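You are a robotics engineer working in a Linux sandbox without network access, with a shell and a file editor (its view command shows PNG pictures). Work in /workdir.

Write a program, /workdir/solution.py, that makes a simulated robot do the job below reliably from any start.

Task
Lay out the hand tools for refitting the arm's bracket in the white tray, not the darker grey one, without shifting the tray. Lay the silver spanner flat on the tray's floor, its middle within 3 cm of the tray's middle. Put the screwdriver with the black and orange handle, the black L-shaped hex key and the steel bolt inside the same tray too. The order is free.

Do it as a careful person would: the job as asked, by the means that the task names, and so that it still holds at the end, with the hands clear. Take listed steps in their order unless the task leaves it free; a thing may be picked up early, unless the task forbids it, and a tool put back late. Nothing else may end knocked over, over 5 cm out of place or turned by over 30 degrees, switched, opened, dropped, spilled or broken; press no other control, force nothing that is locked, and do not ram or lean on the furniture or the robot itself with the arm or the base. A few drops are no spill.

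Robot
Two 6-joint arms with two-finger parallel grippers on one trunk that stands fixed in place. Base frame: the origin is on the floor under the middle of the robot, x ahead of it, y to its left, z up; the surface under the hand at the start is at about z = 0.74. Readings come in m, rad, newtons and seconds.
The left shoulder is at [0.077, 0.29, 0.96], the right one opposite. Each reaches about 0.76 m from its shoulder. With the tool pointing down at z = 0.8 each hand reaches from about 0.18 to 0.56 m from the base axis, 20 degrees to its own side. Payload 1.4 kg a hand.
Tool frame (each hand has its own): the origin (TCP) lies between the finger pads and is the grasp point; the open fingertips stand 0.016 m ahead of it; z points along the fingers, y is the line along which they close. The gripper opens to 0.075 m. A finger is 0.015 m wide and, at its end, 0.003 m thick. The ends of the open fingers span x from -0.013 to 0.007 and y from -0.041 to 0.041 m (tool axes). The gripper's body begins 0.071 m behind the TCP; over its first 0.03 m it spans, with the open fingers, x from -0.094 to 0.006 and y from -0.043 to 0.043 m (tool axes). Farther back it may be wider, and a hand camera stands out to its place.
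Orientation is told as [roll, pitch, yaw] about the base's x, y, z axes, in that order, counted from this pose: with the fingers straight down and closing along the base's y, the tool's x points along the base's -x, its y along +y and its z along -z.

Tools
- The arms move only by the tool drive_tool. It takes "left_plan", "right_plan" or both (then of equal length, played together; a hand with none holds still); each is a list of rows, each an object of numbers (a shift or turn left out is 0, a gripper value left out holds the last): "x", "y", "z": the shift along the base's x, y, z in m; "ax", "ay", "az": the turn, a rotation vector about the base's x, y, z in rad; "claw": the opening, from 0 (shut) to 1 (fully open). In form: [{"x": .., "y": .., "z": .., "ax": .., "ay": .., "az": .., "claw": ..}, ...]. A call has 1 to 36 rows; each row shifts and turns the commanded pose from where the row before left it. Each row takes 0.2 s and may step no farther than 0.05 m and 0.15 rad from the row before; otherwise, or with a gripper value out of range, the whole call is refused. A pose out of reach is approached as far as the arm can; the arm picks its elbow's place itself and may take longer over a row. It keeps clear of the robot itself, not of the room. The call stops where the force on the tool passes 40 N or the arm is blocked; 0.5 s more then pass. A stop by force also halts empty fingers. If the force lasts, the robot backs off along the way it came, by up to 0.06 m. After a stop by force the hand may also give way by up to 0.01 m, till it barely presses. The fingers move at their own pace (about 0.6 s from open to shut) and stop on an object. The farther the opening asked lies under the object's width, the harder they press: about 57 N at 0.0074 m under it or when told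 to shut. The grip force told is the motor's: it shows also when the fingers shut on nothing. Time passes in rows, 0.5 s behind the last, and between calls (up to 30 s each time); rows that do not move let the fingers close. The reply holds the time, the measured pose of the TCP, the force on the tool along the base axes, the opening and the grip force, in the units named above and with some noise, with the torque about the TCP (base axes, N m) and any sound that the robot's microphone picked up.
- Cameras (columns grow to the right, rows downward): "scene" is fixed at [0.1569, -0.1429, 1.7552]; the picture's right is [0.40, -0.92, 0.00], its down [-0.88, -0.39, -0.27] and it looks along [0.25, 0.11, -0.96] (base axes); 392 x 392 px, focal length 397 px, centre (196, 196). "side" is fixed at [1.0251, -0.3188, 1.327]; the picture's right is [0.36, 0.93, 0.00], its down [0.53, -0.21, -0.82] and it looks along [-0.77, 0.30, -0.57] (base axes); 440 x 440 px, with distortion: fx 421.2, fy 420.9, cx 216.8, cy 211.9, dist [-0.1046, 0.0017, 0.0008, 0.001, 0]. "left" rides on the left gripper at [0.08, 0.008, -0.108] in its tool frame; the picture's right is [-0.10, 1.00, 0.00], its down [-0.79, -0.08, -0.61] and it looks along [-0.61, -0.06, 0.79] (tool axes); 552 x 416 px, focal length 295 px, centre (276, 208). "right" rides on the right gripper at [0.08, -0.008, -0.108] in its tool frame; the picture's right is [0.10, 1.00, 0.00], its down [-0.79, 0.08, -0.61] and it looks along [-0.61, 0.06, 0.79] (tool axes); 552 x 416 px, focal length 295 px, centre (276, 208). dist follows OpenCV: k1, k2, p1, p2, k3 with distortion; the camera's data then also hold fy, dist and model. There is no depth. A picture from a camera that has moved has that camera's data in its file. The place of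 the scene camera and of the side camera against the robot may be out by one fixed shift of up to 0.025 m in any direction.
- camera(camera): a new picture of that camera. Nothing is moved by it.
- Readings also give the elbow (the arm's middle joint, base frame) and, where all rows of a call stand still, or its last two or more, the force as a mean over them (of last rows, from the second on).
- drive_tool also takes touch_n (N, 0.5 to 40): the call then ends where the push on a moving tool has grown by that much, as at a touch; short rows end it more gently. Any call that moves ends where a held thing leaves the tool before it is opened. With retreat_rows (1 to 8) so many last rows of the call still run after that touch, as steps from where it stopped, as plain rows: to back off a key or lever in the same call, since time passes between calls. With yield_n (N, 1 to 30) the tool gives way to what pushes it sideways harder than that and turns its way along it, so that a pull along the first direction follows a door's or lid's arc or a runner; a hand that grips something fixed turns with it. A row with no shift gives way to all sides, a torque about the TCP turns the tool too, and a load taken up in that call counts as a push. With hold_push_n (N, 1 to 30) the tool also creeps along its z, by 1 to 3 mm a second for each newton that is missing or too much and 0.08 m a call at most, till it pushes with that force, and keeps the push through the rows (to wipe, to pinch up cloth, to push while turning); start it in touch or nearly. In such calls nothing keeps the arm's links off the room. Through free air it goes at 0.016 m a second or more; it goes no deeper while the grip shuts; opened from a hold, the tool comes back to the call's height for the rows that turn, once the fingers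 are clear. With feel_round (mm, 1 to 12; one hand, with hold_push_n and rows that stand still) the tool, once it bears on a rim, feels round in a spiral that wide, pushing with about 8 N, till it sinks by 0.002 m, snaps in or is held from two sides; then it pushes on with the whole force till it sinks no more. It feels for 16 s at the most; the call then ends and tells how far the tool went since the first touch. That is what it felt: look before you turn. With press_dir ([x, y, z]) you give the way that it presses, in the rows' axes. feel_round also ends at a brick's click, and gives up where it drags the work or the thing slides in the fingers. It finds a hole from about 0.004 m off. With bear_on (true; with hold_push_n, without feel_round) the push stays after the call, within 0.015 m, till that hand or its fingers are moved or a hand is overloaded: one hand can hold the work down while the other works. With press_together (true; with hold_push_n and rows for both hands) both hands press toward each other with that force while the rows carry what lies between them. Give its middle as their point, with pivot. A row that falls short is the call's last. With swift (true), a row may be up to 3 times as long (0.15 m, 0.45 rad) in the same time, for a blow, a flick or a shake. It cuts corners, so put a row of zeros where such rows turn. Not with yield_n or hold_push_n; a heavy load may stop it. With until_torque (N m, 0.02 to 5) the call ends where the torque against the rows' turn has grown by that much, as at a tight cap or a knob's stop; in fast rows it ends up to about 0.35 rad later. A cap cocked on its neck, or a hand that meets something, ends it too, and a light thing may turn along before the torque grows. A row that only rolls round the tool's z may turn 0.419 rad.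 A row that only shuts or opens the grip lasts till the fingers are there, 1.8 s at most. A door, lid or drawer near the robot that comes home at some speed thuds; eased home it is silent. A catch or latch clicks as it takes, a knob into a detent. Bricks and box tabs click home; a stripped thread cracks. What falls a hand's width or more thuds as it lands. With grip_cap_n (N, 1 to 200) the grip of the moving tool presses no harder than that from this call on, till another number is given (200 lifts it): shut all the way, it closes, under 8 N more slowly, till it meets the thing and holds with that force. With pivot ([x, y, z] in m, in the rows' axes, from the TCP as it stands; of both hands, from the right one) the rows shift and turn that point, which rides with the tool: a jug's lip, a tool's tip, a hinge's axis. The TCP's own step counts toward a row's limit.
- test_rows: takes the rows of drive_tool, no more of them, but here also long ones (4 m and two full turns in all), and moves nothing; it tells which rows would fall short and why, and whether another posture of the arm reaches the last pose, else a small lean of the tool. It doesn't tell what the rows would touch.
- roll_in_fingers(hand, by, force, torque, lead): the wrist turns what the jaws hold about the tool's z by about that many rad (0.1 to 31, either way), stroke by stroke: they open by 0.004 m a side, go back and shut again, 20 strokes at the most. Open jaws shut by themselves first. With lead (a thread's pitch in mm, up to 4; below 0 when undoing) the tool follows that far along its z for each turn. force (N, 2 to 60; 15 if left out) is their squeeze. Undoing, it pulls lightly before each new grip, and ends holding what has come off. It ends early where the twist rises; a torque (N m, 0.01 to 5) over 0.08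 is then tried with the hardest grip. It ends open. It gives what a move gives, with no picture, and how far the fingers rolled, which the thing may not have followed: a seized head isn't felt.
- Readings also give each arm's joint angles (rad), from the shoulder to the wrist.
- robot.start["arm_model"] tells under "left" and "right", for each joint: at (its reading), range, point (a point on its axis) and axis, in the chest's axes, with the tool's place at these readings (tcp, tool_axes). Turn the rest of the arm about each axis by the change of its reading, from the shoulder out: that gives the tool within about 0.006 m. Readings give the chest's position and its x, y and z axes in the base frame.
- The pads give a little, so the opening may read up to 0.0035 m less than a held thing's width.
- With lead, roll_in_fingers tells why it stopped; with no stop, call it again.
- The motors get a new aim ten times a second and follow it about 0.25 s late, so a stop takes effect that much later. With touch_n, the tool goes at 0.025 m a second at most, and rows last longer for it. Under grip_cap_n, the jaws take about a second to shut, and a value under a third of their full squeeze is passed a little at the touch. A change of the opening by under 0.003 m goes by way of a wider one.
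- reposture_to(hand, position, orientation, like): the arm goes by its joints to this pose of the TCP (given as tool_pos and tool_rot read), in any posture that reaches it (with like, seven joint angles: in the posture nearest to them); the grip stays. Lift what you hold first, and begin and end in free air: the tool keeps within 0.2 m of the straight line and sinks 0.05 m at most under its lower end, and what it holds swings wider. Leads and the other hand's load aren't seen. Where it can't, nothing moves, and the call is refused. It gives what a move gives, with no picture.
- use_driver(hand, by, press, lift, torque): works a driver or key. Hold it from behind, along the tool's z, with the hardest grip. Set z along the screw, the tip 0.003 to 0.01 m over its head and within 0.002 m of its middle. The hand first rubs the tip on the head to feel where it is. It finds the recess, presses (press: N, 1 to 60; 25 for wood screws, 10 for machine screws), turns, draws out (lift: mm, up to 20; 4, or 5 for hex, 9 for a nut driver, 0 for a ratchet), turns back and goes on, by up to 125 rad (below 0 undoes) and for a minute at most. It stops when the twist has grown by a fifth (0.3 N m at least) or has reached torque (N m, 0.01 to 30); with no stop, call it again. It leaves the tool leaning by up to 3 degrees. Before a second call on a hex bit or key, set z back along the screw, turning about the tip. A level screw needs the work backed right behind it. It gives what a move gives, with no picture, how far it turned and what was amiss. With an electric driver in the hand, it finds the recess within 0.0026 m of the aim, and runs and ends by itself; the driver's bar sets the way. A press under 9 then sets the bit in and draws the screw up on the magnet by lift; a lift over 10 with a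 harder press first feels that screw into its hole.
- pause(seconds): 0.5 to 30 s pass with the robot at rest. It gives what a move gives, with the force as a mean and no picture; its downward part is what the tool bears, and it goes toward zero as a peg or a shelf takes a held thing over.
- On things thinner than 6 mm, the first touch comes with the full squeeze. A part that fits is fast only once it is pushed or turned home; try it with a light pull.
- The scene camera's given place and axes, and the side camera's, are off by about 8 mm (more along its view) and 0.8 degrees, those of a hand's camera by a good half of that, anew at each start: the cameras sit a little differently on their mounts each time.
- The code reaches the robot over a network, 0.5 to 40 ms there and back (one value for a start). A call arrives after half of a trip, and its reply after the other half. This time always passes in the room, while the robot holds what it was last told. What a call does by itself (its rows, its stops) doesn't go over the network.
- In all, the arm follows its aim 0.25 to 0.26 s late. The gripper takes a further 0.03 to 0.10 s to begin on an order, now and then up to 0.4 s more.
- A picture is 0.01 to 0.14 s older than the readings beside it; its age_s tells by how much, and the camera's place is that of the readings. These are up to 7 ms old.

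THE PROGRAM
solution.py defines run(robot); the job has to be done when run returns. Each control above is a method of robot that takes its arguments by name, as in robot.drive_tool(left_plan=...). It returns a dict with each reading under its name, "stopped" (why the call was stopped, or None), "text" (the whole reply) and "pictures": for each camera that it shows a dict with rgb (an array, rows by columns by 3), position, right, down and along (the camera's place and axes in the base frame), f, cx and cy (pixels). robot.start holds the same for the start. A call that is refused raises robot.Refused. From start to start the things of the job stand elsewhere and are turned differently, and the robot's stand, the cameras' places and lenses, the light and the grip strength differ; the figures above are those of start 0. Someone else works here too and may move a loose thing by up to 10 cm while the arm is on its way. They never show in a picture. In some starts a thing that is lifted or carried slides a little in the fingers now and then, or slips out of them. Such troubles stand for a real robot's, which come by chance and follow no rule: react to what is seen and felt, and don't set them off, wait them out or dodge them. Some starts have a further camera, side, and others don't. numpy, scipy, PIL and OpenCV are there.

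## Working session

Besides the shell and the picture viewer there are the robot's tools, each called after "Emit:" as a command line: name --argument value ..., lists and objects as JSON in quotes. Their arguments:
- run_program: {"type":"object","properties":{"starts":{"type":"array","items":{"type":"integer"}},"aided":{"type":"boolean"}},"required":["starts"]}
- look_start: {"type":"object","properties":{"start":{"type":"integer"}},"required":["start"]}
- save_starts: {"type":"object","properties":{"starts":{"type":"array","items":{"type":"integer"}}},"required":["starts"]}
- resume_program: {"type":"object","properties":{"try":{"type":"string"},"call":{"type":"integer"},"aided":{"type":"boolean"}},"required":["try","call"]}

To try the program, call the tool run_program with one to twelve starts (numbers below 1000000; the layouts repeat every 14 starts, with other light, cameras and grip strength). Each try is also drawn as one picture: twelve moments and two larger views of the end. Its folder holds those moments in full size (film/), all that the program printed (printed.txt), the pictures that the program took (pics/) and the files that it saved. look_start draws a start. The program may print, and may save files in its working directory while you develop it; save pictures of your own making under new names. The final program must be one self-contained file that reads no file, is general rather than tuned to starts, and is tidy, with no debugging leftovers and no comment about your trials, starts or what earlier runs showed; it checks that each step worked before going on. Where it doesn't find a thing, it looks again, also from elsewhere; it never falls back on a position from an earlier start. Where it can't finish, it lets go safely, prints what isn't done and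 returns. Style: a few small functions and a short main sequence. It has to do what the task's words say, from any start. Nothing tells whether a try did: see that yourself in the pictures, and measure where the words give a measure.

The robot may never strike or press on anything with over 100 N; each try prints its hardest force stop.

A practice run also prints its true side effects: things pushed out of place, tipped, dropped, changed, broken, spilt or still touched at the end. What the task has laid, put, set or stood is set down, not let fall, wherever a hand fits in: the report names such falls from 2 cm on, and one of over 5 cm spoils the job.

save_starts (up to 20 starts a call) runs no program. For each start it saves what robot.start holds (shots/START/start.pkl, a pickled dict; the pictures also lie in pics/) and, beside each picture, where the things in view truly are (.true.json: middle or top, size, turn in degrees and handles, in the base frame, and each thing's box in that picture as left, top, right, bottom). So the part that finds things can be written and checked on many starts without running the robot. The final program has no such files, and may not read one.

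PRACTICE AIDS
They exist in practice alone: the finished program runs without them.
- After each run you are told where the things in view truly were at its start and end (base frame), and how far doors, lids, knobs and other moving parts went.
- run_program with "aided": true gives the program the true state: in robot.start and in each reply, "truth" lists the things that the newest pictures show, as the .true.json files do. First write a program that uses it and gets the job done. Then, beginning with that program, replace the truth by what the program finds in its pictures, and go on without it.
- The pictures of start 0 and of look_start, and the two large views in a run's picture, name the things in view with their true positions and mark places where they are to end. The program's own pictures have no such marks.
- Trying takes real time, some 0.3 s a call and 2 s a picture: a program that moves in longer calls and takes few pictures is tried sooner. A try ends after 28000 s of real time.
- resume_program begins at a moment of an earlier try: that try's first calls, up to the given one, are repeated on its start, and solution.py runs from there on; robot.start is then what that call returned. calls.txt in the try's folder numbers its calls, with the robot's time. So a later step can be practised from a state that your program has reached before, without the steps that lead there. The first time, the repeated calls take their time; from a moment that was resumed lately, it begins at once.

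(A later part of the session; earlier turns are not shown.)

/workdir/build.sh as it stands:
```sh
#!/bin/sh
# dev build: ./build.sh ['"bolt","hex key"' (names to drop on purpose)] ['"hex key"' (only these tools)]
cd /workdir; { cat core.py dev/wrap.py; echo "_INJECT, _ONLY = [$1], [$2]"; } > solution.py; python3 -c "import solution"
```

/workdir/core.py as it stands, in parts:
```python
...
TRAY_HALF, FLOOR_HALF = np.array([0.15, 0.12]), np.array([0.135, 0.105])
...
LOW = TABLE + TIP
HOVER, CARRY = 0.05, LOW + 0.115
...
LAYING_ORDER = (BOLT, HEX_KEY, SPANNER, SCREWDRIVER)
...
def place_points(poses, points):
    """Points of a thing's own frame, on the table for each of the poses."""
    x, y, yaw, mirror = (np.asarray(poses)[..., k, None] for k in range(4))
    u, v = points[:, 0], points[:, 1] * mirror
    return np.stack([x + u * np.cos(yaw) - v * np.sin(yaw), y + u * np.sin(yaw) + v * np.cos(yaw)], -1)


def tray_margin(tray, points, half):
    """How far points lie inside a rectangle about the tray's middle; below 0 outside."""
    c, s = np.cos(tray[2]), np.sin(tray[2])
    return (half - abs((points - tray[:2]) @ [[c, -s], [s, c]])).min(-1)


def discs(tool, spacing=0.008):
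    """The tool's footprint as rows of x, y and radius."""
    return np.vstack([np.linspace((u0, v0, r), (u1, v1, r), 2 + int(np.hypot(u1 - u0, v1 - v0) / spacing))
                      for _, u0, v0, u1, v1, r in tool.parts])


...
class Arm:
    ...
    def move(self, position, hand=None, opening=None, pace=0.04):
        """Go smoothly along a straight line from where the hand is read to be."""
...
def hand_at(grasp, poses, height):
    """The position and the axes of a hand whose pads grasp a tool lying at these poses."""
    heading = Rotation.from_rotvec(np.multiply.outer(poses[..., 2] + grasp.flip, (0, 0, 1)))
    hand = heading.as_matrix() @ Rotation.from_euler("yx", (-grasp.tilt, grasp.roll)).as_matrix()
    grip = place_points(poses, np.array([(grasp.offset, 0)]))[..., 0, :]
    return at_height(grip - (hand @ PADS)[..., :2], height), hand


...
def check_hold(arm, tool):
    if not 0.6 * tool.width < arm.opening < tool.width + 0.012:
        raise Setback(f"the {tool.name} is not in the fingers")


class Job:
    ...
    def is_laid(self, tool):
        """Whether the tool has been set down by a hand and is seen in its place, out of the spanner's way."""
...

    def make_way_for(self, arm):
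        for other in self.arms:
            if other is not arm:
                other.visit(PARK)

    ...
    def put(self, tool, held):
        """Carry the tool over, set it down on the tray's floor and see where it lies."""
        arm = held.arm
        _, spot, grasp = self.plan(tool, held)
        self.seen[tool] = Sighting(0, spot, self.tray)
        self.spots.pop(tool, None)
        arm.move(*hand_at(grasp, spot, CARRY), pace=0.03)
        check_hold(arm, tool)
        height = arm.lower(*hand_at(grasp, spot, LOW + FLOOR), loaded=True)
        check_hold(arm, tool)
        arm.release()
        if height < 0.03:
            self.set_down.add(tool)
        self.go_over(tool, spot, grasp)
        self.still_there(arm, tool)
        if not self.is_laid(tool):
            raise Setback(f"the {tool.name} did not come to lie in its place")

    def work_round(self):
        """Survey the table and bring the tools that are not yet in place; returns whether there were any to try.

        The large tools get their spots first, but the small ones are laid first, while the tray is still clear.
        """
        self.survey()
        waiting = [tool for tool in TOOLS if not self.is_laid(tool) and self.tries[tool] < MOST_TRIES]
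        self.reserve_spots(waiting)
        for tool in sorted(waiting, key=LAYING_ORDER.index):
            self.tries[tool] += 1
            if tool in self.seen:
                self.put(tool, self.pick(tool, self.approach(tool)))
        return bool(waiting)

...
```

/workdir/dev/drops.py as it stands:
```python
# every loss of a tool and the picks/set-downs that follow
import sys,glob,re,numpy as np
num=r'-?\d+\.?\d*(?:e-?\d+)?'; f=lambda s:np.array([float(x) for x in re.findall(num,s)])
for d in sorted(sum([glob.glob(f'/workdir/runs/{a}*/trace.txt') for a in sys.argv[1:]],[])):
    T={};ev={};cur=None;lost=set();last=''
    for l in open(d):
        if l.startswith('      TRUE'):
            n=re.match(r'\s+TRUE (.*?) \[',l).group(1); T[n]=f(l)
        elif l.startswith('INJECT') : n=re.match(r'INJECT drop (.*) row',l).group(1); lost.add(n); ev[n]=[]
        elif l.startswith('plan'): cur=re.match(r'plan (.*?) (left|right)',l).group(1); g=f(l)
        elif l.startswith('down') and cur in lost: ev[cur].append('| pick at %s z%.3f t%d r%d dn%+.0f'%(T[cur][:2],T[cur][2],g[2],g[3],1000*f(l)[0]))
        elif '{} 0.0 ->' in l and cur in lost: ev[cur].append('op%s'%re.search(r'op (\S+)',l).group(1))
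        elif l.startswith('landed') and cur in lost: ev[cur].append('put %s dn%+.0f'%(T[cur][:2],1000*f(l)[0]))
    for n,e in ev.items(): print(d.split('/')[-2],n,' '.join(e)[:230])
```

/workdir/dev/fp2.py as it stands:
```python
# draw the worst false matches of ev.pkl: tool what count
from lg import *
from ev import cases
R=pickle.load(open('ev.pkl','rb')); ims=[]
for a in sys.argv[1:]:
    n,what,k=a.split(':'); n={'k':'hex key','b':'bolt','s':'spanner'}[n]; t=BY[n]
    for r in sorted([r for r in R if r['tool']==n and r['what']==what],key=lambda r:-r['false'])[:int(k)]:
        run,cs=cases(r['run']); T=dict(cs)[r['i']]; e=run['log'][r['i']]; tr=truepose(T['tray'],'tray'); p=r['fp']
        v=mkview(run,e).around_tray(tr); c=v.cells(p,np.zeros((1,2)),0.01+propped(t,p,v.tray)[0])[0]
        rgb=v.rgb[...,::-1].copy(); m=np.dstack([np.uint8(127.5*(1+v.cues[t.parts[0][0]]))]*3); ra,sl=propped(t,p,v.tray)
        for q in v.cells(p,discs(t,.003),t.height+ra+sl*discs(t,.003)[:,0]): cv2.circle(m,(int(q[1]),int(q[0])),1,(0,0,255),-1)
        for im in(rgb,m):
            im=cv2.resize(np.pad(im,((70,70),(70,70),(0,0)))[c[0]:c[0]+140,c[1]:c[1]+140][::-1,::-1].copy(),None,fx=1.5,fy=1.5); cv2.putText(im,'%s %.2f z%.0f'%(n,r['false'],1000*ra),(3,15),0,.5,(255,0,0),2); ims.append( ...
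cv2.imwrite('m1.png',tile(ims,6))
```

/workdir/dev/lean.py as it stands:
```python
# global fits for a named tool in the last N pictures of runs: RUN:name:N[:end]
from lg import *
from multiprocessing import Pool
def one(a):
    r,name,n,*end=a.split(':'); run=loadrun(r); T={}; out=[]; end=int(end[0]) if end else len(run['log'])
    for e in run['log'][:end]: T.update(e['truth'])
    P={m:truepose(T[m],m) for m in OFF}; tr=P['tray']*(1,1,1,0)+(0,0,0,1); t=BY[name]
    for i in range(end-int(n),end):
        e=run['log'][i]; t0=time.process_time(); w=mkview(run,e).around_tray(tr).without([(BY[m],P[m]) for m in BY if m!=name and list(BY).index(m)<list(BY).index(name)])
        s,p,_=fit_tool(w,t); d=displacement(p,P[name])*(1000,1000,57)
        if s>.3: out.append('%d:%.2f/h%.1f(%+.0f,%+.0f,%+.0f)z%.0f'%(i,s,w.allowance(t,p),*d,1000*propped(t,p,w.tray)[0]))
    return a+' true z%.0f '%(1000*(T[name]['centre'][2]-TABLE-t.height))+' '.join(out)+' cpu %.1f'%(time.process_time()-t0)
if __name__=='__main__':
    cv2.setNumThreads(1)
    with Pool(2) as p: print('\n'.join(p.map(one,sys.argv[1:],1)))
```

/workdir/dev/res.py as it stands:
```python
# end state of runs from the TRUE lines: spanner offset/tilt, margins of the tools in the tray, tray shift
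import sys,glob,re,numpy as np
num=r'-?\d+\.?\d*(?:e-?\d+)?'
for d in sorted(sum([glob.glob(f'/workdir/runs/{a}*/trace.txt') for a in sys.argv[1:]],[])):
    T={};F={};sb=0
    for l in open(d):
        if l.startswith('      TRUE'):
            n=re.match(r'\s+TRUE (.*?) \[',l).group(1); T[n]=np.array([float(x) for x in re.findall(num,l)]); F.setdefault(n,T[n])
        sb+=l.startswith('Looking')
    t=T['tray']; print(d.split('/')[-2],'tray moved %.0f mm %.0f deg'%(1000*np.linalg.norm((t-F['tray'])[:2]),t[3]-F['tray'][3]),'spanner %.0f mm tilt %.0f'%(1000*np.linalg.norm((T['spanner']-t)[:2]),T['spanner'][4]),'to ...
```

```bash
cd /workdir && cp core.py dev/core_v7.py && ./build.sh '"hex key","spanner","screwdriver"'
```

```text
(no output)
```

Emit:
run_program --starts '[3,6,8,10]' --aided true

```text
start 3: the program ran to its end; ended at 1371 s after 807 calls; force stops 0; side effects: hex key was dropped, not set down; cross screwdriver was let fall 2 cm into its place; hex key was let fall 11 cm into its place; picture: runs/021_start3/film.png
truly, at the start (base frame, m): spanner middle [0.535, -0.213, 0.744], turned 0.0 degrees; white tray top [0.535, -0.021, 0.743], turned -85.0 degrees; cross screwdriver middle [0.359, 0.309, 0.755], turned -177.0 degrees; white tray middle [0.535, -0.021, 0.757], turned -85.0 degrees; hex key middle [0.289, -0.135, 0.742], turned 160.0 degrees; bolt middle [0.41, 0.211, 0.749], turned 47.0 degrees; red wooden block middle [0.58, 0.32, 0.76], turned -110.0 degrees; small cup middle [0.589, -0.438, 0.78], turned -110.0 degrees; yellow pole clamp middle [0.21, -0.5, 0.618], slid to -0.0 (shut -0.547, open 0.514)
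truly, at the end (base frame, m): spanner middle [0.519, 0.0, 0.748], turned 114.0 degrees; white tray top [0.542, 0.004, 0.743], turned -82.0 degrees; cross screwdriver middle [0.603, 0.048, 0.757], turned -103.0 degrees; white tray middle [0.542, 0.004, 0.757], turned -82.0 degrees; hex key middle [0.502, -0.064, 0.746], turned 103.0 degrees; bolt middle [0.455, 0.079, 0.753], turned 82.0 degrees; red wooden block middle [0.58, 0.32, 0.76], turned -110.0 degrees; small cup middle [0.589, -0.438, 0.78], turned -110.0 degrees; green wooden block middle [0.57, 0.5, 0.76], turned -59.0 degrees; blue wooden block middle [0.63, 0.4, 0.76], turned -93.0 degrees
truly, parts that move: yellow pole clamp slides from -547 (shut) to 514 (open) mm: -0 at the start, -0 to -0 on the way, -0 at the end; microphone mute button slides from 0 (shut) to 2 (open) mm: -0 at the start, -0 to -0 on the way, -0 at the end
['hex key is not in the fingers.', 'right arm was stopped: stopped in row 2 (right', 'spanner is not in the fingers.', 'screwdriver is not in the fingers.', 'spanner is not where it was expected.', 'spanner is not where it was expected.', 'spanner is not where it was expected.', 'spanner did not come to lie in its place.', 'spanner did not come to lie in its place.', 'Looking again: no hand can bring the screwdriv', 'Looking again: no hand can bring the screwdriv', 'left arm was stopped: stopped in row 1 (left h', 'Looking again: no hand can bring the screwdriv', 'Looking again: no hand can bring the screwdriv', 'Looking again: no hand can bring the screwdriv', 'Looking again: no hand can bring the screwdriv', 'Not done: spanner, screwdriver.']

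start 6: the program ran to its end; ended at 602 s after 427 calls; force stops 0; side effects: hex key was dropped, not set down; hex key was let fall 10 cm into its place; picture: runs/021_start6/film.png
truly, at the start (base frame, m): spanner middle [0.423, -0.389, 0.744], turned 0.0 degrees; white tray top [0.55, -0.08, 0.743], turned -90.0 degrees; cross screwdriver middle [0.443, 0.157, 0.755], turned -36.0 degrees; white tray middle [0.55, -0.08, 0.757], turned -90.0 degrees; hex key middle [0.356, -0.18, 0.742], turned 136.0 degrees; bolt middle [0.295, 0.118, 0.749], turned 77.0 degrees; red wooden block middle [0.58, 0.22, 0.76], turned -110.0 degrees
truly, at the end (base frame, m): spanner middle [0.545, -0.085, 0.748], turned 79.0 degrees; white tray top [0.547, -0.08, 0.743], turned -90.0 degrees; cross screwdriver middle [0.507, -0.072, 0.759], turned -91.0 degrees; white tray middle [0.547, -0.08, 0.757], turned -90.0 degrees; hex key middle [0.603, -0.149, 0.746], turned -130.0 degrees; bolt middle [0.6, -0.065, 0.753], turned 61.0 degrees; green wooden block middle [0.57, 0.4, 0.76], turned -59.0 degrees; red wooden block middle [0.58, 0.22, 0.76], turned -110.0 degrees; small cup middle [0.589, -0.538, 0.78], turned -110.0 degrees; blue wooden block middle [0.63, 0.3, 0.76], turned -93.0 degrees
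truly, parts that move: microphone mute button slides from 0 (shut) to 2 (open) mm: -0 at the start, -0 to -0 on the way, -0 at the end
['hex key is not in the fingers.', 'spanner is not in the fingers.', 'screwdriver is not in the fingers.', 'All done: the four tools lie in the white tray']

start 8: the program ran to its end; ended at 712 s after 502 calls; force stops 0; side effects: none; picture: runs/021_start8/film.png
truly, at the start (base frame, m): spanner middle [0.453, -0.251, 0.744], turned 0.0 degrees; white tray top [0.528, -0.019, 0.743], turned -83.0 degrees; cross screwdriver middle [0.388, 0.21, 0.755], turned 0.0 degrees; white tray middle [0.528, -0.019, 0.757], turned -83.0 degrees; hex key middle [0.31, -0.203, 0.742], turned 58.0 degrees; bolt middle [0.31, -0.063, 0.749], turned -143.0 degrees; yellow pole clamp middle [0.209, -0.55, 0.618], slid to -0.0 (shut -0.547, open 0.514); clamp thumb screw middle [0.2, -0.58, 0.617], turned to 0.0 degrees (shut 0.0, open 180.0); small cup middle [0.589, -0.488, 0.78], turned -110.0 degrees; red wooden block middle [0.58, 0.27, 0.76], turned -110.0 degrees
truly, at the end (base frame, m): spanner middle [0.524, -0.022, 0.748], turned -79.0 degrees; white tray top [0.526, -0.018, 0.743], turned -83.0 degrees; cross screwdriver middle [0.466, -0.018, 0.759], turned -80.0 degrees; white tray middle [0.526, -0.018, 0.757], turned -83.0 degrees; hex key middle [0.577, -0.094, 0.746], turned 30.0 degrees; bolt middle [0.557, 0.057, 0.753], turned -101.0 degrees; green wooden block middle [0.57, 0.45, 0.76], turned -59.0 degrees; red wooden block middle [0.58, 0.27, 0.76], turned -110.0 degrees; small cup middle [0.589, -0.488, 0.78], turned -110.0 degrees; blue wooden block middle [0.63, 0.35, 0.76], turned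 -93.0 degrees
truly, parts that move: yellow pole clamp slides from -547 (shut) to 514 (open) mm: -0 at the start, -0 to -0 on the way, -0 at the end; clamp thumb screw turns from 0 (shut) to 180 (open) degrees: 0 at the start, 0 to 0 on the way, 0 at the end; microphone mute button slides from 0 (shut) to 2 (open) mm: -0 at the start, -0 to -0 on the way, -0 at the end
['hex key is not in the fingers.', 'spanner is not where it was expected.', 'spanner is not in the fingers.', 'spanner did not come to lie in its place.', 'screwdriver is not in the fingers.', 'All done: the four tools lie in the white tray']

start 10: the program ran to its end; ended at 744 s after 467 calls; force stops 0; side effects: none; picture: runs/021_start10/film.png
truly, at the start (base frame, m): spanner middle [0.513, -0.327, 0.744], turned 0.0 degrees; white tray top [0.55, -0.03, 0.743], turned -90.0 degrees; cross screwdriver middle [0.453, 0.338, 0.755], turned 94.0 degrees; white tray middle [0.55, -0.03, 0.757], turned -90.0 degrees; hex key middle [0.279, -0.237, 0.742], turned 136.0 degrees; bolt middle [0.383, 0.008, 0.749], turned 151.0 degrees; red wooden block middle [0.58, 0.27, 0.76], turned -110.0 degrees; yellow pole clamp middle [0.209, -0.55, 0.618], slid to -0.0 (shut -0.547, open 0.514); clamp thumb screw middle [0.2, -0.58, 0.617], turned to 0.0 degrees (shut 0.0, open 180.0); small cup middle [0.589, -0.488, 0.78], turned -110.0 degrees; yellow wooden block middle [0.68, 0.24, 0.76], turned -76.0 degrees; blue wooden block middle [0.63, 0.35, 0.76], turned -93.0 degrees
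truly, at the end (base frame, m): spanner middle [0.544, -0.032, 0.748], turned 61.0 degrees; white tray top [0.547, -0.029, 0.743], turned -90.0 degrees; cross screwdriver middle [0.473, -0.015, 0.756], turned -104.0 degrees; white tray middle [0.547, -0.029, 0.757], turned -90.0 degrees; hex key middle [0.557, -0.096, 0.746], turned 45.0 degrees; bolt middle [0.539, 0.037, 0.753], turned -101.0 degrees; green wooden block middle [0.57, 0.45, 0.76], turned -59.0 degrees; red wooden block middle [0.58, 0.27, 0.76], turned -110.0 degrees; small cup middle [0.589, -0.488, 0.78], turned -110.0 degrees; blue wooden block middle [0.63, 0.35, 0.76], turned -93.0 degrees; yellow corn tub middle [0.58, 0.57, 0.768], turned -60.0 degrees
truly, parts that move: yellow pole clamp slides from -547 (shut) to 514 (open) mm: -0 at the start, -0 to -0 on the way, -0 at the end; clamp thumb screw turns from 0 (shut) to 180 (open) degrees: 0 at the start, 0 to 0 on the way, 0 at the end; microphone mute button slides from 0 (shut) to 2 (open) mm: -0 at the start, -0 to -0 on the way, -0 at the end
['hex key is not in the fingers.', 'hex key is not where it was expected.', 'spanner is not in the fingers.', 'screwdriver is not in the fingers.', 'All done: the four tools lie in the white tray']
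```

```bash
cd /workdir && python3 dev/res.py 021; python3 dev/drops.py 021
```

```text
021_start10 tray moved 3 mm 0 deg spanner 4 mm tilt 1 tops [np.float64(0.753), np.float64(0.783), np.float64(0.749), np.float64(0.761)] setbacks 4
021_start3 tray moved 26 mm 3 deg spanner 23 mm tilt 179 tops [np.float64(0.753), np.float64(0.782), np.float64(0.749), np.float64(0.761)] setbacks 16
021_start6 tray moved 2 mm 0 deg spanner 6 mm tilt 1 tops [np.float64(0.753), np.float64(0.78), np.float64(0.749), np.float64(0.761)] setbacks 3
021_start8 tray moved 2 mm 0 deg spanner 4 mm tilt 1 tops [np.float64(0.753), np.float64(0.78), np.float64(0.75), np.float64(0.761)] setbacks 5
021_start10 hex key | pick at [ 0.448 -0.098] z0.768 t25 r0 dn+3 op0.0047 put [ 0.561 -0.093] dn+1
021_start10 spanner | pick at [ 0.533 -0.139] z0.767 t32 r0 dn-12 op0.0127 put [ 0.545 -0.03 ] dn+3
021_start10 screwdriver | pick at [0.378 0.207] z0.752 t0 r0 dn-1 op0.0286 put [ 0.474 -0.015] dn+2
021_start3 hex key | pick at [ 0.514 -0.096] z0.746 t0 r12 dn+5 op0.0045 put [ 0.493 -0.086] dn+4
021_start3 spanner | pick at [ 0.52 -0.21] z0.744 t18 r0 dn+2 op0.0118 put [ 0.532 -0.028] dn+8 | pick at [ 0.533 -0.027] z0.748 t0 r12 dn+6 op0.0124 put [ 0.539 -0.026] dn+5 | pick at [ 0.542 -0.026] z0.748 t32 r0 dn+2 op0.0143 put [0.542 0.006] dn
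021_start3 screwdriver | pick at [0.573 0.055] z0.756 t32 r12 dn-7 op0.0286
021_start6 hex key | pick at [ 0.605 -0.177] z0.746 t25 r0 dn-1 op0.0047 put [ 0.606 -0.148] dn+0
021_start6 spanner | pick at [ 0.512 -0.176] z0.765 t25 r0 dn-12 op0.0127 put [ 0.549 -0.082] dn+6
021_start6 screwdriver | pick at [0.47  0.035] z0.781 t18 r0 dn-6 op0.0331 put [ 0.504 -0.074] dn+9
021_start8 hex key | pick at [ 0.47  -0.107] z0.746 t32 r0 dn+0 op0.0047 put [ 0.577 -0.095] dn-2
021_start8 spanner | pick at [ 0.488 -0.129] z0.766 t0 r0 dn-12 op0.0121 put [ 0.535 -0.071] dn-1 | pick at [ 0.535 -0.073] z0.750 t0 r12 dn+1 op0.0126 put [ 0.528 -0.02 ] dn+1
021_start8 screwdriver | pick at [0.455 0.042] z0.771 t18 r0 dn-11 op0.0271 put [ 0.47  -0.021] dn+7
```

```bash
cd /workdir; cat > /tmp/e.py <<'EOF'
s = open('/workdir/core.py').read()
def rep(a, b):
    global s
    assert s.count(a) == 1, (s.count(a), a)
    s = s.replace(a, b)
rep('''        arm.move(*hand_at(grasp, spot, CARRY), pace=0.03)
        check_hold(arm, tool)
''', '''        for height in (CARRY, LOW + HOVER):
            arm.move(*hand_at(grasp, spot, height), pace=0.03)
            check_hold(arm, tool)
''')
rep('''        The large tools get their spots first, but the small ones are laid first, while the tray is still clear.
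''', '''        The large tools get their spots first. What has fallen on the tray is taken first, as it lies on top;
        then come the small tools, while the tray is still clear.
''')
rep('''        for tool in sorted(waiting, key=LAYING_ORDER.index):
            self.tries[tool] += 1
            if tool in self.seen:
''', '''        for tool in sorted(waiting, key=lambda tool: (not self.has_fallen_in(tool), LAYING_ORDER.index(tool))):
            self.tries[tool] += 1
            if tool in self.seen and not self.is_laid(tool):
''')
rep('''    def make_way_for(self, arm):''', '''    def has_fallen_in(self, tool):
        return tool in self.seen and tool not in self.set_down and tray_margin(
            self.tray, place_points(self.seen[tool].pose, discs(tool)), TRAY_HALF).max() > 0

    def make_way_for(self, arm):''')
open('/workdir/core.py', 'w').write(s)
s = open('/workdir/dev/res.py').read()
open('/workdir/dev/res.py', 'w').write(s.replace("[T[n][6] for n in T if n!='tray']", "[float(T[n][6]) for n in T if n!='tray']"))
EOF
python3 /tmp/e.py && ./build.sh
```

```text
(no output)
```

Emit:
run_program --starts '[15,17,18,19,21,25,27]' --aided true

```text
start 15: the program ran to its end; ended at 267 s after 220 calls; force stops 0; side effects: none; picture: runs/022_start15/film.png
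truly, at the start (base frame, m): spanner middle [0.359, -0.29, 0.744], turned 0.0 degrees; white tray top [0.49, -0.072, 0.743], turned 81.0 degrees; cross screwdriver middle [0.45, 0.157, 0.755], turned 13.0 degrees; white tray middle [0.49, -0.072, 0.757], turned 81.0 degrees; hex key middle [0.212, -0.123, 0.742], turned 73.0 degrees; bolt middle [0.242, 0.013, 0.749], turned 104.0 degrees; red wooden block middle [0.53, 0.27, 0.76], turned -110.0 degrees; small cup middle [0.539, -0.488, 0.78], turned -110.0 degrees; foam windscreen middle [0.72, -0.167, 0.777], turned -26.0 degrees
truly, at the end (base frame, m): spanner middle [0.491, -0.07, 0.748], turned 70.0 degrees; white tray top [0.492, -0.073, 0.743], turned 81.0 degrees; cross screwdriver middle [0.441, -0.054, 0.759], turned -98.0 degrees; white tray middle [0.492, -0.073, 0.757], turned 81.0 degrees; hex key middle [0.53, -0.129, 0.746], turned -91.0 degrees; bolt middle [0.554, -0.04, 0.753], turned 57.0 degrees; green wooden block middle [0.52, 0.45, 0.76], turned -59.0 degrees; red wooden block middle [0.53, 0.27, 0.76], turned -110.0 degrees; small cup middle [0.539, -0.488, 0.78], turned -110.0 degrees; blue wooden block middle [0.58, 0.35, 0.76], turned -93.0 degrees; yellow corn tub middle [0.53, 0.57, 0.768], turned -60.0 degrees; yellow wooden block middle [0.63, 0.24, 0.76], turned -76.0 degrees
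truly, parts that move: microphone mute button slides from 0 (shut) to 2 (open) mm: -0 at the start, -0 to -0 on the way, -0 at the end; yellow pole clamp slides from -547 (shut) to 514 (open) mm: -0 at the start, -0 to -0 on the way, -0 at the end
['All done: the four tools lie in the white tray']

start 17: the program ran to its end; ended at 373 s after 282 calls; force stops 0; side effects: none; picture: runs/022_start17/film.png
truly, at the start (base frame, m): spanner middle [0.535, -0.213, 0.744], turned 0.0 degrees; white tray top [0.535, -0.021, 0.743], turned -85.0 degrees; cross screwdriver middle [0.359, 0.309, 0.755], turned -177.0 degrees; white tray middle [0.535, -0.021, 0.757], turned -85.0 degrees; hex key middle [0.289, -0.135, 0.742], turned 160.0 degrees; bolt middle [0.41, 0.211, 0.749], turned 47.0 degrees; yellow pole clamp middle [0.209, -0.5, 0.618], slid to -0.0 (shut -0.547, open 0.514); small cup middle [0.589, -0.438, 0.78], turned -110.0 degrees; red wooden block middle [0.58, 0.32, 0.76], turned -110.0 degrees
truly, at the end (base frame, m): spanner middle [0.535, -0.026, 0.748], turned 81.0 degrees; white tray top [0.53, -0.021, 0.743], turned -85.0 degrees; cross screwdriver middle [0.49, -0.016, 0.76], turned -96.0 degrees; white tray middle [0.53, -0.021, 0.757], turned -85.0 degrees; hex key middle [0.578, -0.085, 0.746], turned 90.0 degrees; bolt middle [0.452, 0.063, 0.753], turned -101.0 degrees; red wooden block middle [0.58, 0.32, 0.76], turned -110.0 degrees; small cup middle [0.589, -0.438, 0.78], turned -110.0 degrees; yellow pole clamp middle [0.209, -0.5, 0.618], slid to -0.0 (shut -0.547, open 0.514); green wooden block middle [0.57, 0.5, 0.76], turned -59.0 degrees; blue wooden block middle [0.63, 0.4, 0.76], turned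 -93.0 degrees
truly, parts that move: yellow pole clamp slides from -547 (shut) to 514 (open) mm: -0 at the start, -0 to -0 on the way, -0 at the end; microphone mute button slides from 0 (shut) to 2 (open) mm: -0 at the start, -0 to -0 on the way, -0 at the end
['screwdriver is not where it was expected.', 'All done: the four tools lie in the white tray']

start 18: the program ran to its end; ended at 381 s after 277 calls; force stops 0; side effects: none; picture: runs/022_start18/film.png
truly, at the start (base frame, m): spanner middle [0.614, -0.445, 0.744], turned 0.0 degrees; white tray top [0.592, -0.059, 0.743], turned -85.0 degrees; cross screwdriver middle [0.439, 0.166, 0.755], turned -21.0 degrees; white tray middle [0.592, -0.059, 0.757], turned -85.0 degrees; hex key middle [0.367, -0.222, 0.742], turned -52.0 degrees; bolt middle [0.329, -0.001, 0.749], turned 46.0 degrees
truly, at the end (base frame, m): spanner middle [0.597, -0.057, 0.748], turned 70.0 degrees; white tray top [0.59, -0.058, 0.743], turned -85.0 degrees; cross screwdriver middle [0.537, -0.05, 0.759], turned -90.0 degrees; white tray middle [0.59, -0.058, 0.757], turned -85.0 degrees; hex key middle [0.608, -0.146, 0.746], turned 10.0 degrees; bolt middle [0.632, -0.102, 0.753], turned 49.0 degrees; green wooden block middle [0.62, 0.4, 0.76], turned -59.0 degrees; yellow pole clamp middle [0.259, -0.6, 0.618], slid to -0.0 (shut -0.547, open 0.514)
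truly, parts that move: yellow pole clamp slides from -547 (shut) to 514 (open) mm: -0 at the start, -0 to -0 on the way, -0 at the end; microphone mute button slides from 0 (shut) to 2 (open) mm: -0 at the start, -0 to -0 on the way, -0 at the end
['All done: the four tools lie in the white tray']

start 19: the program did not end by itself; ended at 35 s after 25 calls; force stops 0; side effects: none; picture: runs/022_start19/film.png
truly, at the start (base frame, m): spanner middle [0.414, -0.432, 0.744], turned 0.0 degrees; white tray top [0.473, -0.056, 0.743], turned -103.0 degrees; cross screwdriver middle [0.273, 0.235, 0.755], turned 63.0 degrees; white tray middle [0.473, -0.056, 0.757], turned -103.0 degrees; hex key middle [0.351, -0.29, 0.742], turned -18.0 degrees; bolt middle [0.256, -0.068, 0.749], turned -141.0 degrees; red wooden block middle [0.53, 0.22, 0.76], turned -110.0 degrees; small cup middle [0.539, -0.538, 0.78], turned -110.0 degrees; yellow wooden block middle [0.63, 0.19, 0.76], turned -76.0 degrees; blue wooden block middle [0.58, 0.3, 0.76], turned -93.0 degrees
truly, at the end (base frame, m): spanner middle [0.414, -0.432, 0.744], turned 0.0 degrees; white tray top [0.473, -0.056, 0.743], turned -103.0 degrees; cross screwdriver middle [0.273, 0.235, 0.755], turned 63.0 degrees; white tray middle [0.473, -0.056, 0.757], turned -103.0 degrees; hex key middle [0.351, -0.29, 0.742], turned -18.0 degrees; bolt middle [0.256, -0.068, 0.749], turned -141.0 degrees; green wooden block middle [0.52, 0.4, 0.76], turned -59.0 degrees; red wooden block middle [0.53, 0.22, 0.76], turned -110.0 degrees; yellow corn tub middle [0.53, 0.52, 0.768], turned -60.0 degrees; small cup middle [0.539, -0.538, 0.78], turned -110.0 degrees; blue wooden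 block middle [0.58, 0.3, 0.76], turned -93.0 degrees

start 21: the program did not end by itself; ended at 28 s after 25 calls; force stops 0; side effects: none; picture: runs/022_start21/film.png
truly, at the start (base frame, m): spanner middle [0.562, -0.384, 0.744], turned 0.0 degrees; white tray top [0.545, -0.05, 0.743], turned 102.0 degrees; cross screwdriver middle [0.403, 0.259, 0.755], turned -56.0 degrees; white tray middle [0.545, -0.05, 0.757], turned 102.0 degrees; hex key middle [0.346, -0.109, 0.742], turned 72.0 degrees; bolt middle [0.285, 0.076, 0.749], turned -18.0 degrees; red wooden block middle [0.58, 0.27, 0.76], turned -110.0 degrees
truly, at the end (base frame, m): spanner middle [0.562, -0.384, 0.744], turned 0.0 degrees; white tray top [0.545, -0.05, 0.743], turned 102.0 degrees; cross screwdriver middle [0.403, 0.259, 0.755], turned -56.0 degrees; white tray middle [0.545, -0.05, 0.757], turned 102.0 degrees; hex key middle [0.346, -0.109, 0.742], turned 72.0 degrees; bolt middle [0.285, 0.076, 0.749], turned -18.0 degrees; green wooden block middle [0.57, 0.45, 0.76], turned -59.0 degrees; red wooden block middle [0.58, 0.27, 0.76], turned -110.0 degrees; small cup middle [0.589, -0.488, 0.78], turned -110.0 degrees; blue wooden block middle [0.63, 0.35, 0.76], turned -93.0 degrees; yellow corn tub middle [0.58, 0.57, 0.768], turned -60.0 degrees
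truly, parts that move: yellow pole clamp slides from -547 (shut) to 514 (open) mm: -0 at the start, -0 to -0 on the way, -0 at the end

start 25: the program ran to its end; ended at 406 s after 303 calls; force stops 0; side effects: none; picture: runs/022_start25/film.png
truly, at the start (base frame, m): spanner middle [0.527, -0.275, 0.744], turned 0.0 degrees; white tray top [0.534, 0.036, 0.743], turned 0.0 degrees; cross screwdriver middle [0.309, 0.256, 0.755], turned -173.0 degrees; white tray middle [0.534, 0.036, 0.757], turned 0.0 degrees; hex key middle [0.317, -0.255, 0.742], turned -114.0 degrees; bolt middle [0.353, 0.017, 0.749], turned 84.0 degrees; red wooden block middle [0.53, 0.27, 0.76], turned -110.0 degrees; small cup middle [0.539, -0.488, 0.78], turned -110.0 degrees; yellow wooden block middle [0.63, 0.24, 0.76], turned -76.0 degrees; blue wooden block middle [0.58, 0.35, 0.76], turned -93.0 degrees; green wooden block middle [0.52, 0.45, 0.76], turned -59.0 degrees
truly, at the end (base frame, m): spanner middle [0.535, 0.042, 0.748], turned 1.0 degrees; white tray top [0.535, 0.036, 0.743], turned 0.0 degrees; cross screwdriver middle [0.519, 0.097, 0.759], turned 180.0 degrees; white tray middle [0.535, 0.036, 0.757], turned 0.0 degrees; hex key middle [0.473, -0.028, 0.746], turned 179.0 degrees; bolt middle [0.557, -0.018, 0.753], turned 48.0 degrees; green wooden block middle [0.52, 0.45, 0.76], turned -59.0 degrees; red wooden block middle [0.53, 0.27, 0.76], turned -110.0 degrees; small cup middle [0.539, -0.488, 0.78], turned -110.0 degrees; blue wooden block middle [0.58, 0.35, 0.76], turned -93.0 degrees; yellow corn tub middle [0.53, 0.57, 0.768], turned -60.0 degrees; yellow wooden block middle [0.63, 0.24, 0.76], turned -76.0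 degrees
['screwdriver is not where it was expected.', 'screwdriver is not where it was expected.', 'All done: the four tools lie in the white tray']

start 27: the program ran to its end; ended at 650 s after 416 calls; force stops 0; side effects: none; picture: runs/022_start27/film.png
truly, at the start (base frame, m): spanner middle [0.403, -0.231, 0.744], turned 0.0 degrees; white tray top [0.491, -0.059, 0.743], turned 1.0 degrees; cross screwdriver middle [0.326, 0.172, 0.755], turned 125.0 degrees; white tray middle [0.491, -0.059, 0.757], turned 1.0 degrees; hex key middle [0.251, -0.203, 0.742], turned 115.0 degrees; bolt middle [0.253, -0.024, 0.749], turned -147.0 degrees; red wooden block middle [0.53, 0.27, 0.76], turned -110.0 degrees; yellow wooden block middle [0.63, 0.24, 0.76], turned -76.0 degrees; blue wooden block middle [0.58, 0.35, 0.76], turned -93.0 degrees
truly, at the end (base frame, m): spanner middle [0.49, -0.058, 0.748], turned 0.0 degrees; white tray top [0.491, -0.059, 0.743], turned 1.0 degrees; cross screwdriver middle [0.467, -0.011, 0.759], turned -168.0 degrees; white tray middle [0.491, -0.059, 0.757], turned 1.0 degrees; hex key middle [0.428, -0.128, 0.746], turned 150.0 degrees; bolt middle [0.513, -0.116, 0.753], turned -41.0 degrees; green wooden block middle [0.52, 0.45, 0.76], turned -59.0 degrees; red wooden block middle [0.53, 0.27, 0.76], turned -110.0 degrees; small cup middle [0.539, -0.488, 0.78], turned -110.0 degrees; blue wooden block middle [0.58, 0.35, 0.76], turned -93.0 degrees; yellow corn tub middle [0.53, 0.57, 0.768], turned -60.0 degrees; yellow wooden block middle [0.63, 0.24, 0.76], turned -76.0 degrees
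truly, parts that move: yellow pole clamp slides from -547 (shut) to 514 (open) mm: -0 at the start, -0 to -0 on the way, -0 at the end
['screwdriver is not where it was expected.', 'screwdriver is not where it was expected.', 'screwdriver is not where it was expected.', 'screwdriver is not where it was expected.', 'screwdriver is not where it was expected.', 'screwdriver is not where it was expected.', 'screwdriver is not where it was expected.', 'All done: the four tools lie in the white tray']
```

```bash
cd /workdir && python3 dev/res.py 022
```

```text
022_start15 tray moved 2 mm 0 deg spanner 3 mm tilt 1 tops [0.754, 0.775, 0.749, 0.761] setbacks 0
022_start17 tray moved 5 mm 0 deg spanner 7 mm tilt 1 tops [0.753, 0.785, 0.749, 0.761] setbacks 1
022_start18 tray moved 2 mm 0 deg spanner 8 mm tilt 1 tops [0.753, 0.775, 0.749, 0.761] setbacks 0
022_start25 tray moved 1 mm 0 deg spanner 5 mm tilt 1 tops [0.753, 0.775, 0.749, 0.761] setbacks 2
022_start27 tray moved 0 mm 0 deg spanner 1 mm tilt 1 tops [0.753, 0.775, 0.751, 0.761] setbacks 7
```

```bash
cd /workdir && ls && ls runs | tail -20 && cat runs/022_start19/printed.txt | tail -20; cat runs/022_start19/calls.txt | tail -30; ls -la runs/022_start19
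```

```text
build.sh
core.py
dev
pics
runs
shots
solution.py
start0
017_start3
017_start4
017_start5
018_start4
019_start4
020_start1
020_start3
020_start5
020_start7
021_start10
021_start3
021_start6
021_start8
022_start15
022_start17
022_start18
022_start19
022_start21
022_start25
022_start27
1 3.0 s drive_tool
2 4.9 s drive_tool
3 5.8 s drive_tool
4 5.8 s camera
5 7.5 s drive_tool
6 8.4 s drive_tool
7 8.4 s camera
8 10.3 s drive_tool
9 11.3 s drive_tool
10 11.3 s camera
11 13.2 s drive_tool
12 14.1 s drive_tool
13 14.1 s camera
14 25.3 s drive_tool
15 26.2 s drive_tool
16 26.2 s camera
17 27.9 s drive_tool
18 28.8 s drive_tool
19 28.8 s camera
20 30.9 s drive_tool
21 31.9 s drive_tool
22 31.9 s camera
23 33.8 s drive_tool
24 34.7 s drive_tool
25 34.7 s camera
total 1032
drwxr-xr-x  4 agent agent   4096 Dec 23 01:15 .
drwxr-xr-x 68 agent agent   4096 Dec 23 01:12 ..
-rw-r--r--  1 agent agent    477 Jan  1  1970 calls.txt
drwxr-xr-x  2 agent agent   4096 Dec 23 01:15 film
-rw-r--r--  1 agent agent 975383 Jan  1  1970 film.png
drwxr-xr-x  2 agent agent   4096 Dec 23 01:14 pics
-rw-r--r--  1 agent agent      0 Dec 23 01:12 printed.txt
-rw-r--r--  1 agent agent  54102 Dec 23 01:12 solution.py
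```

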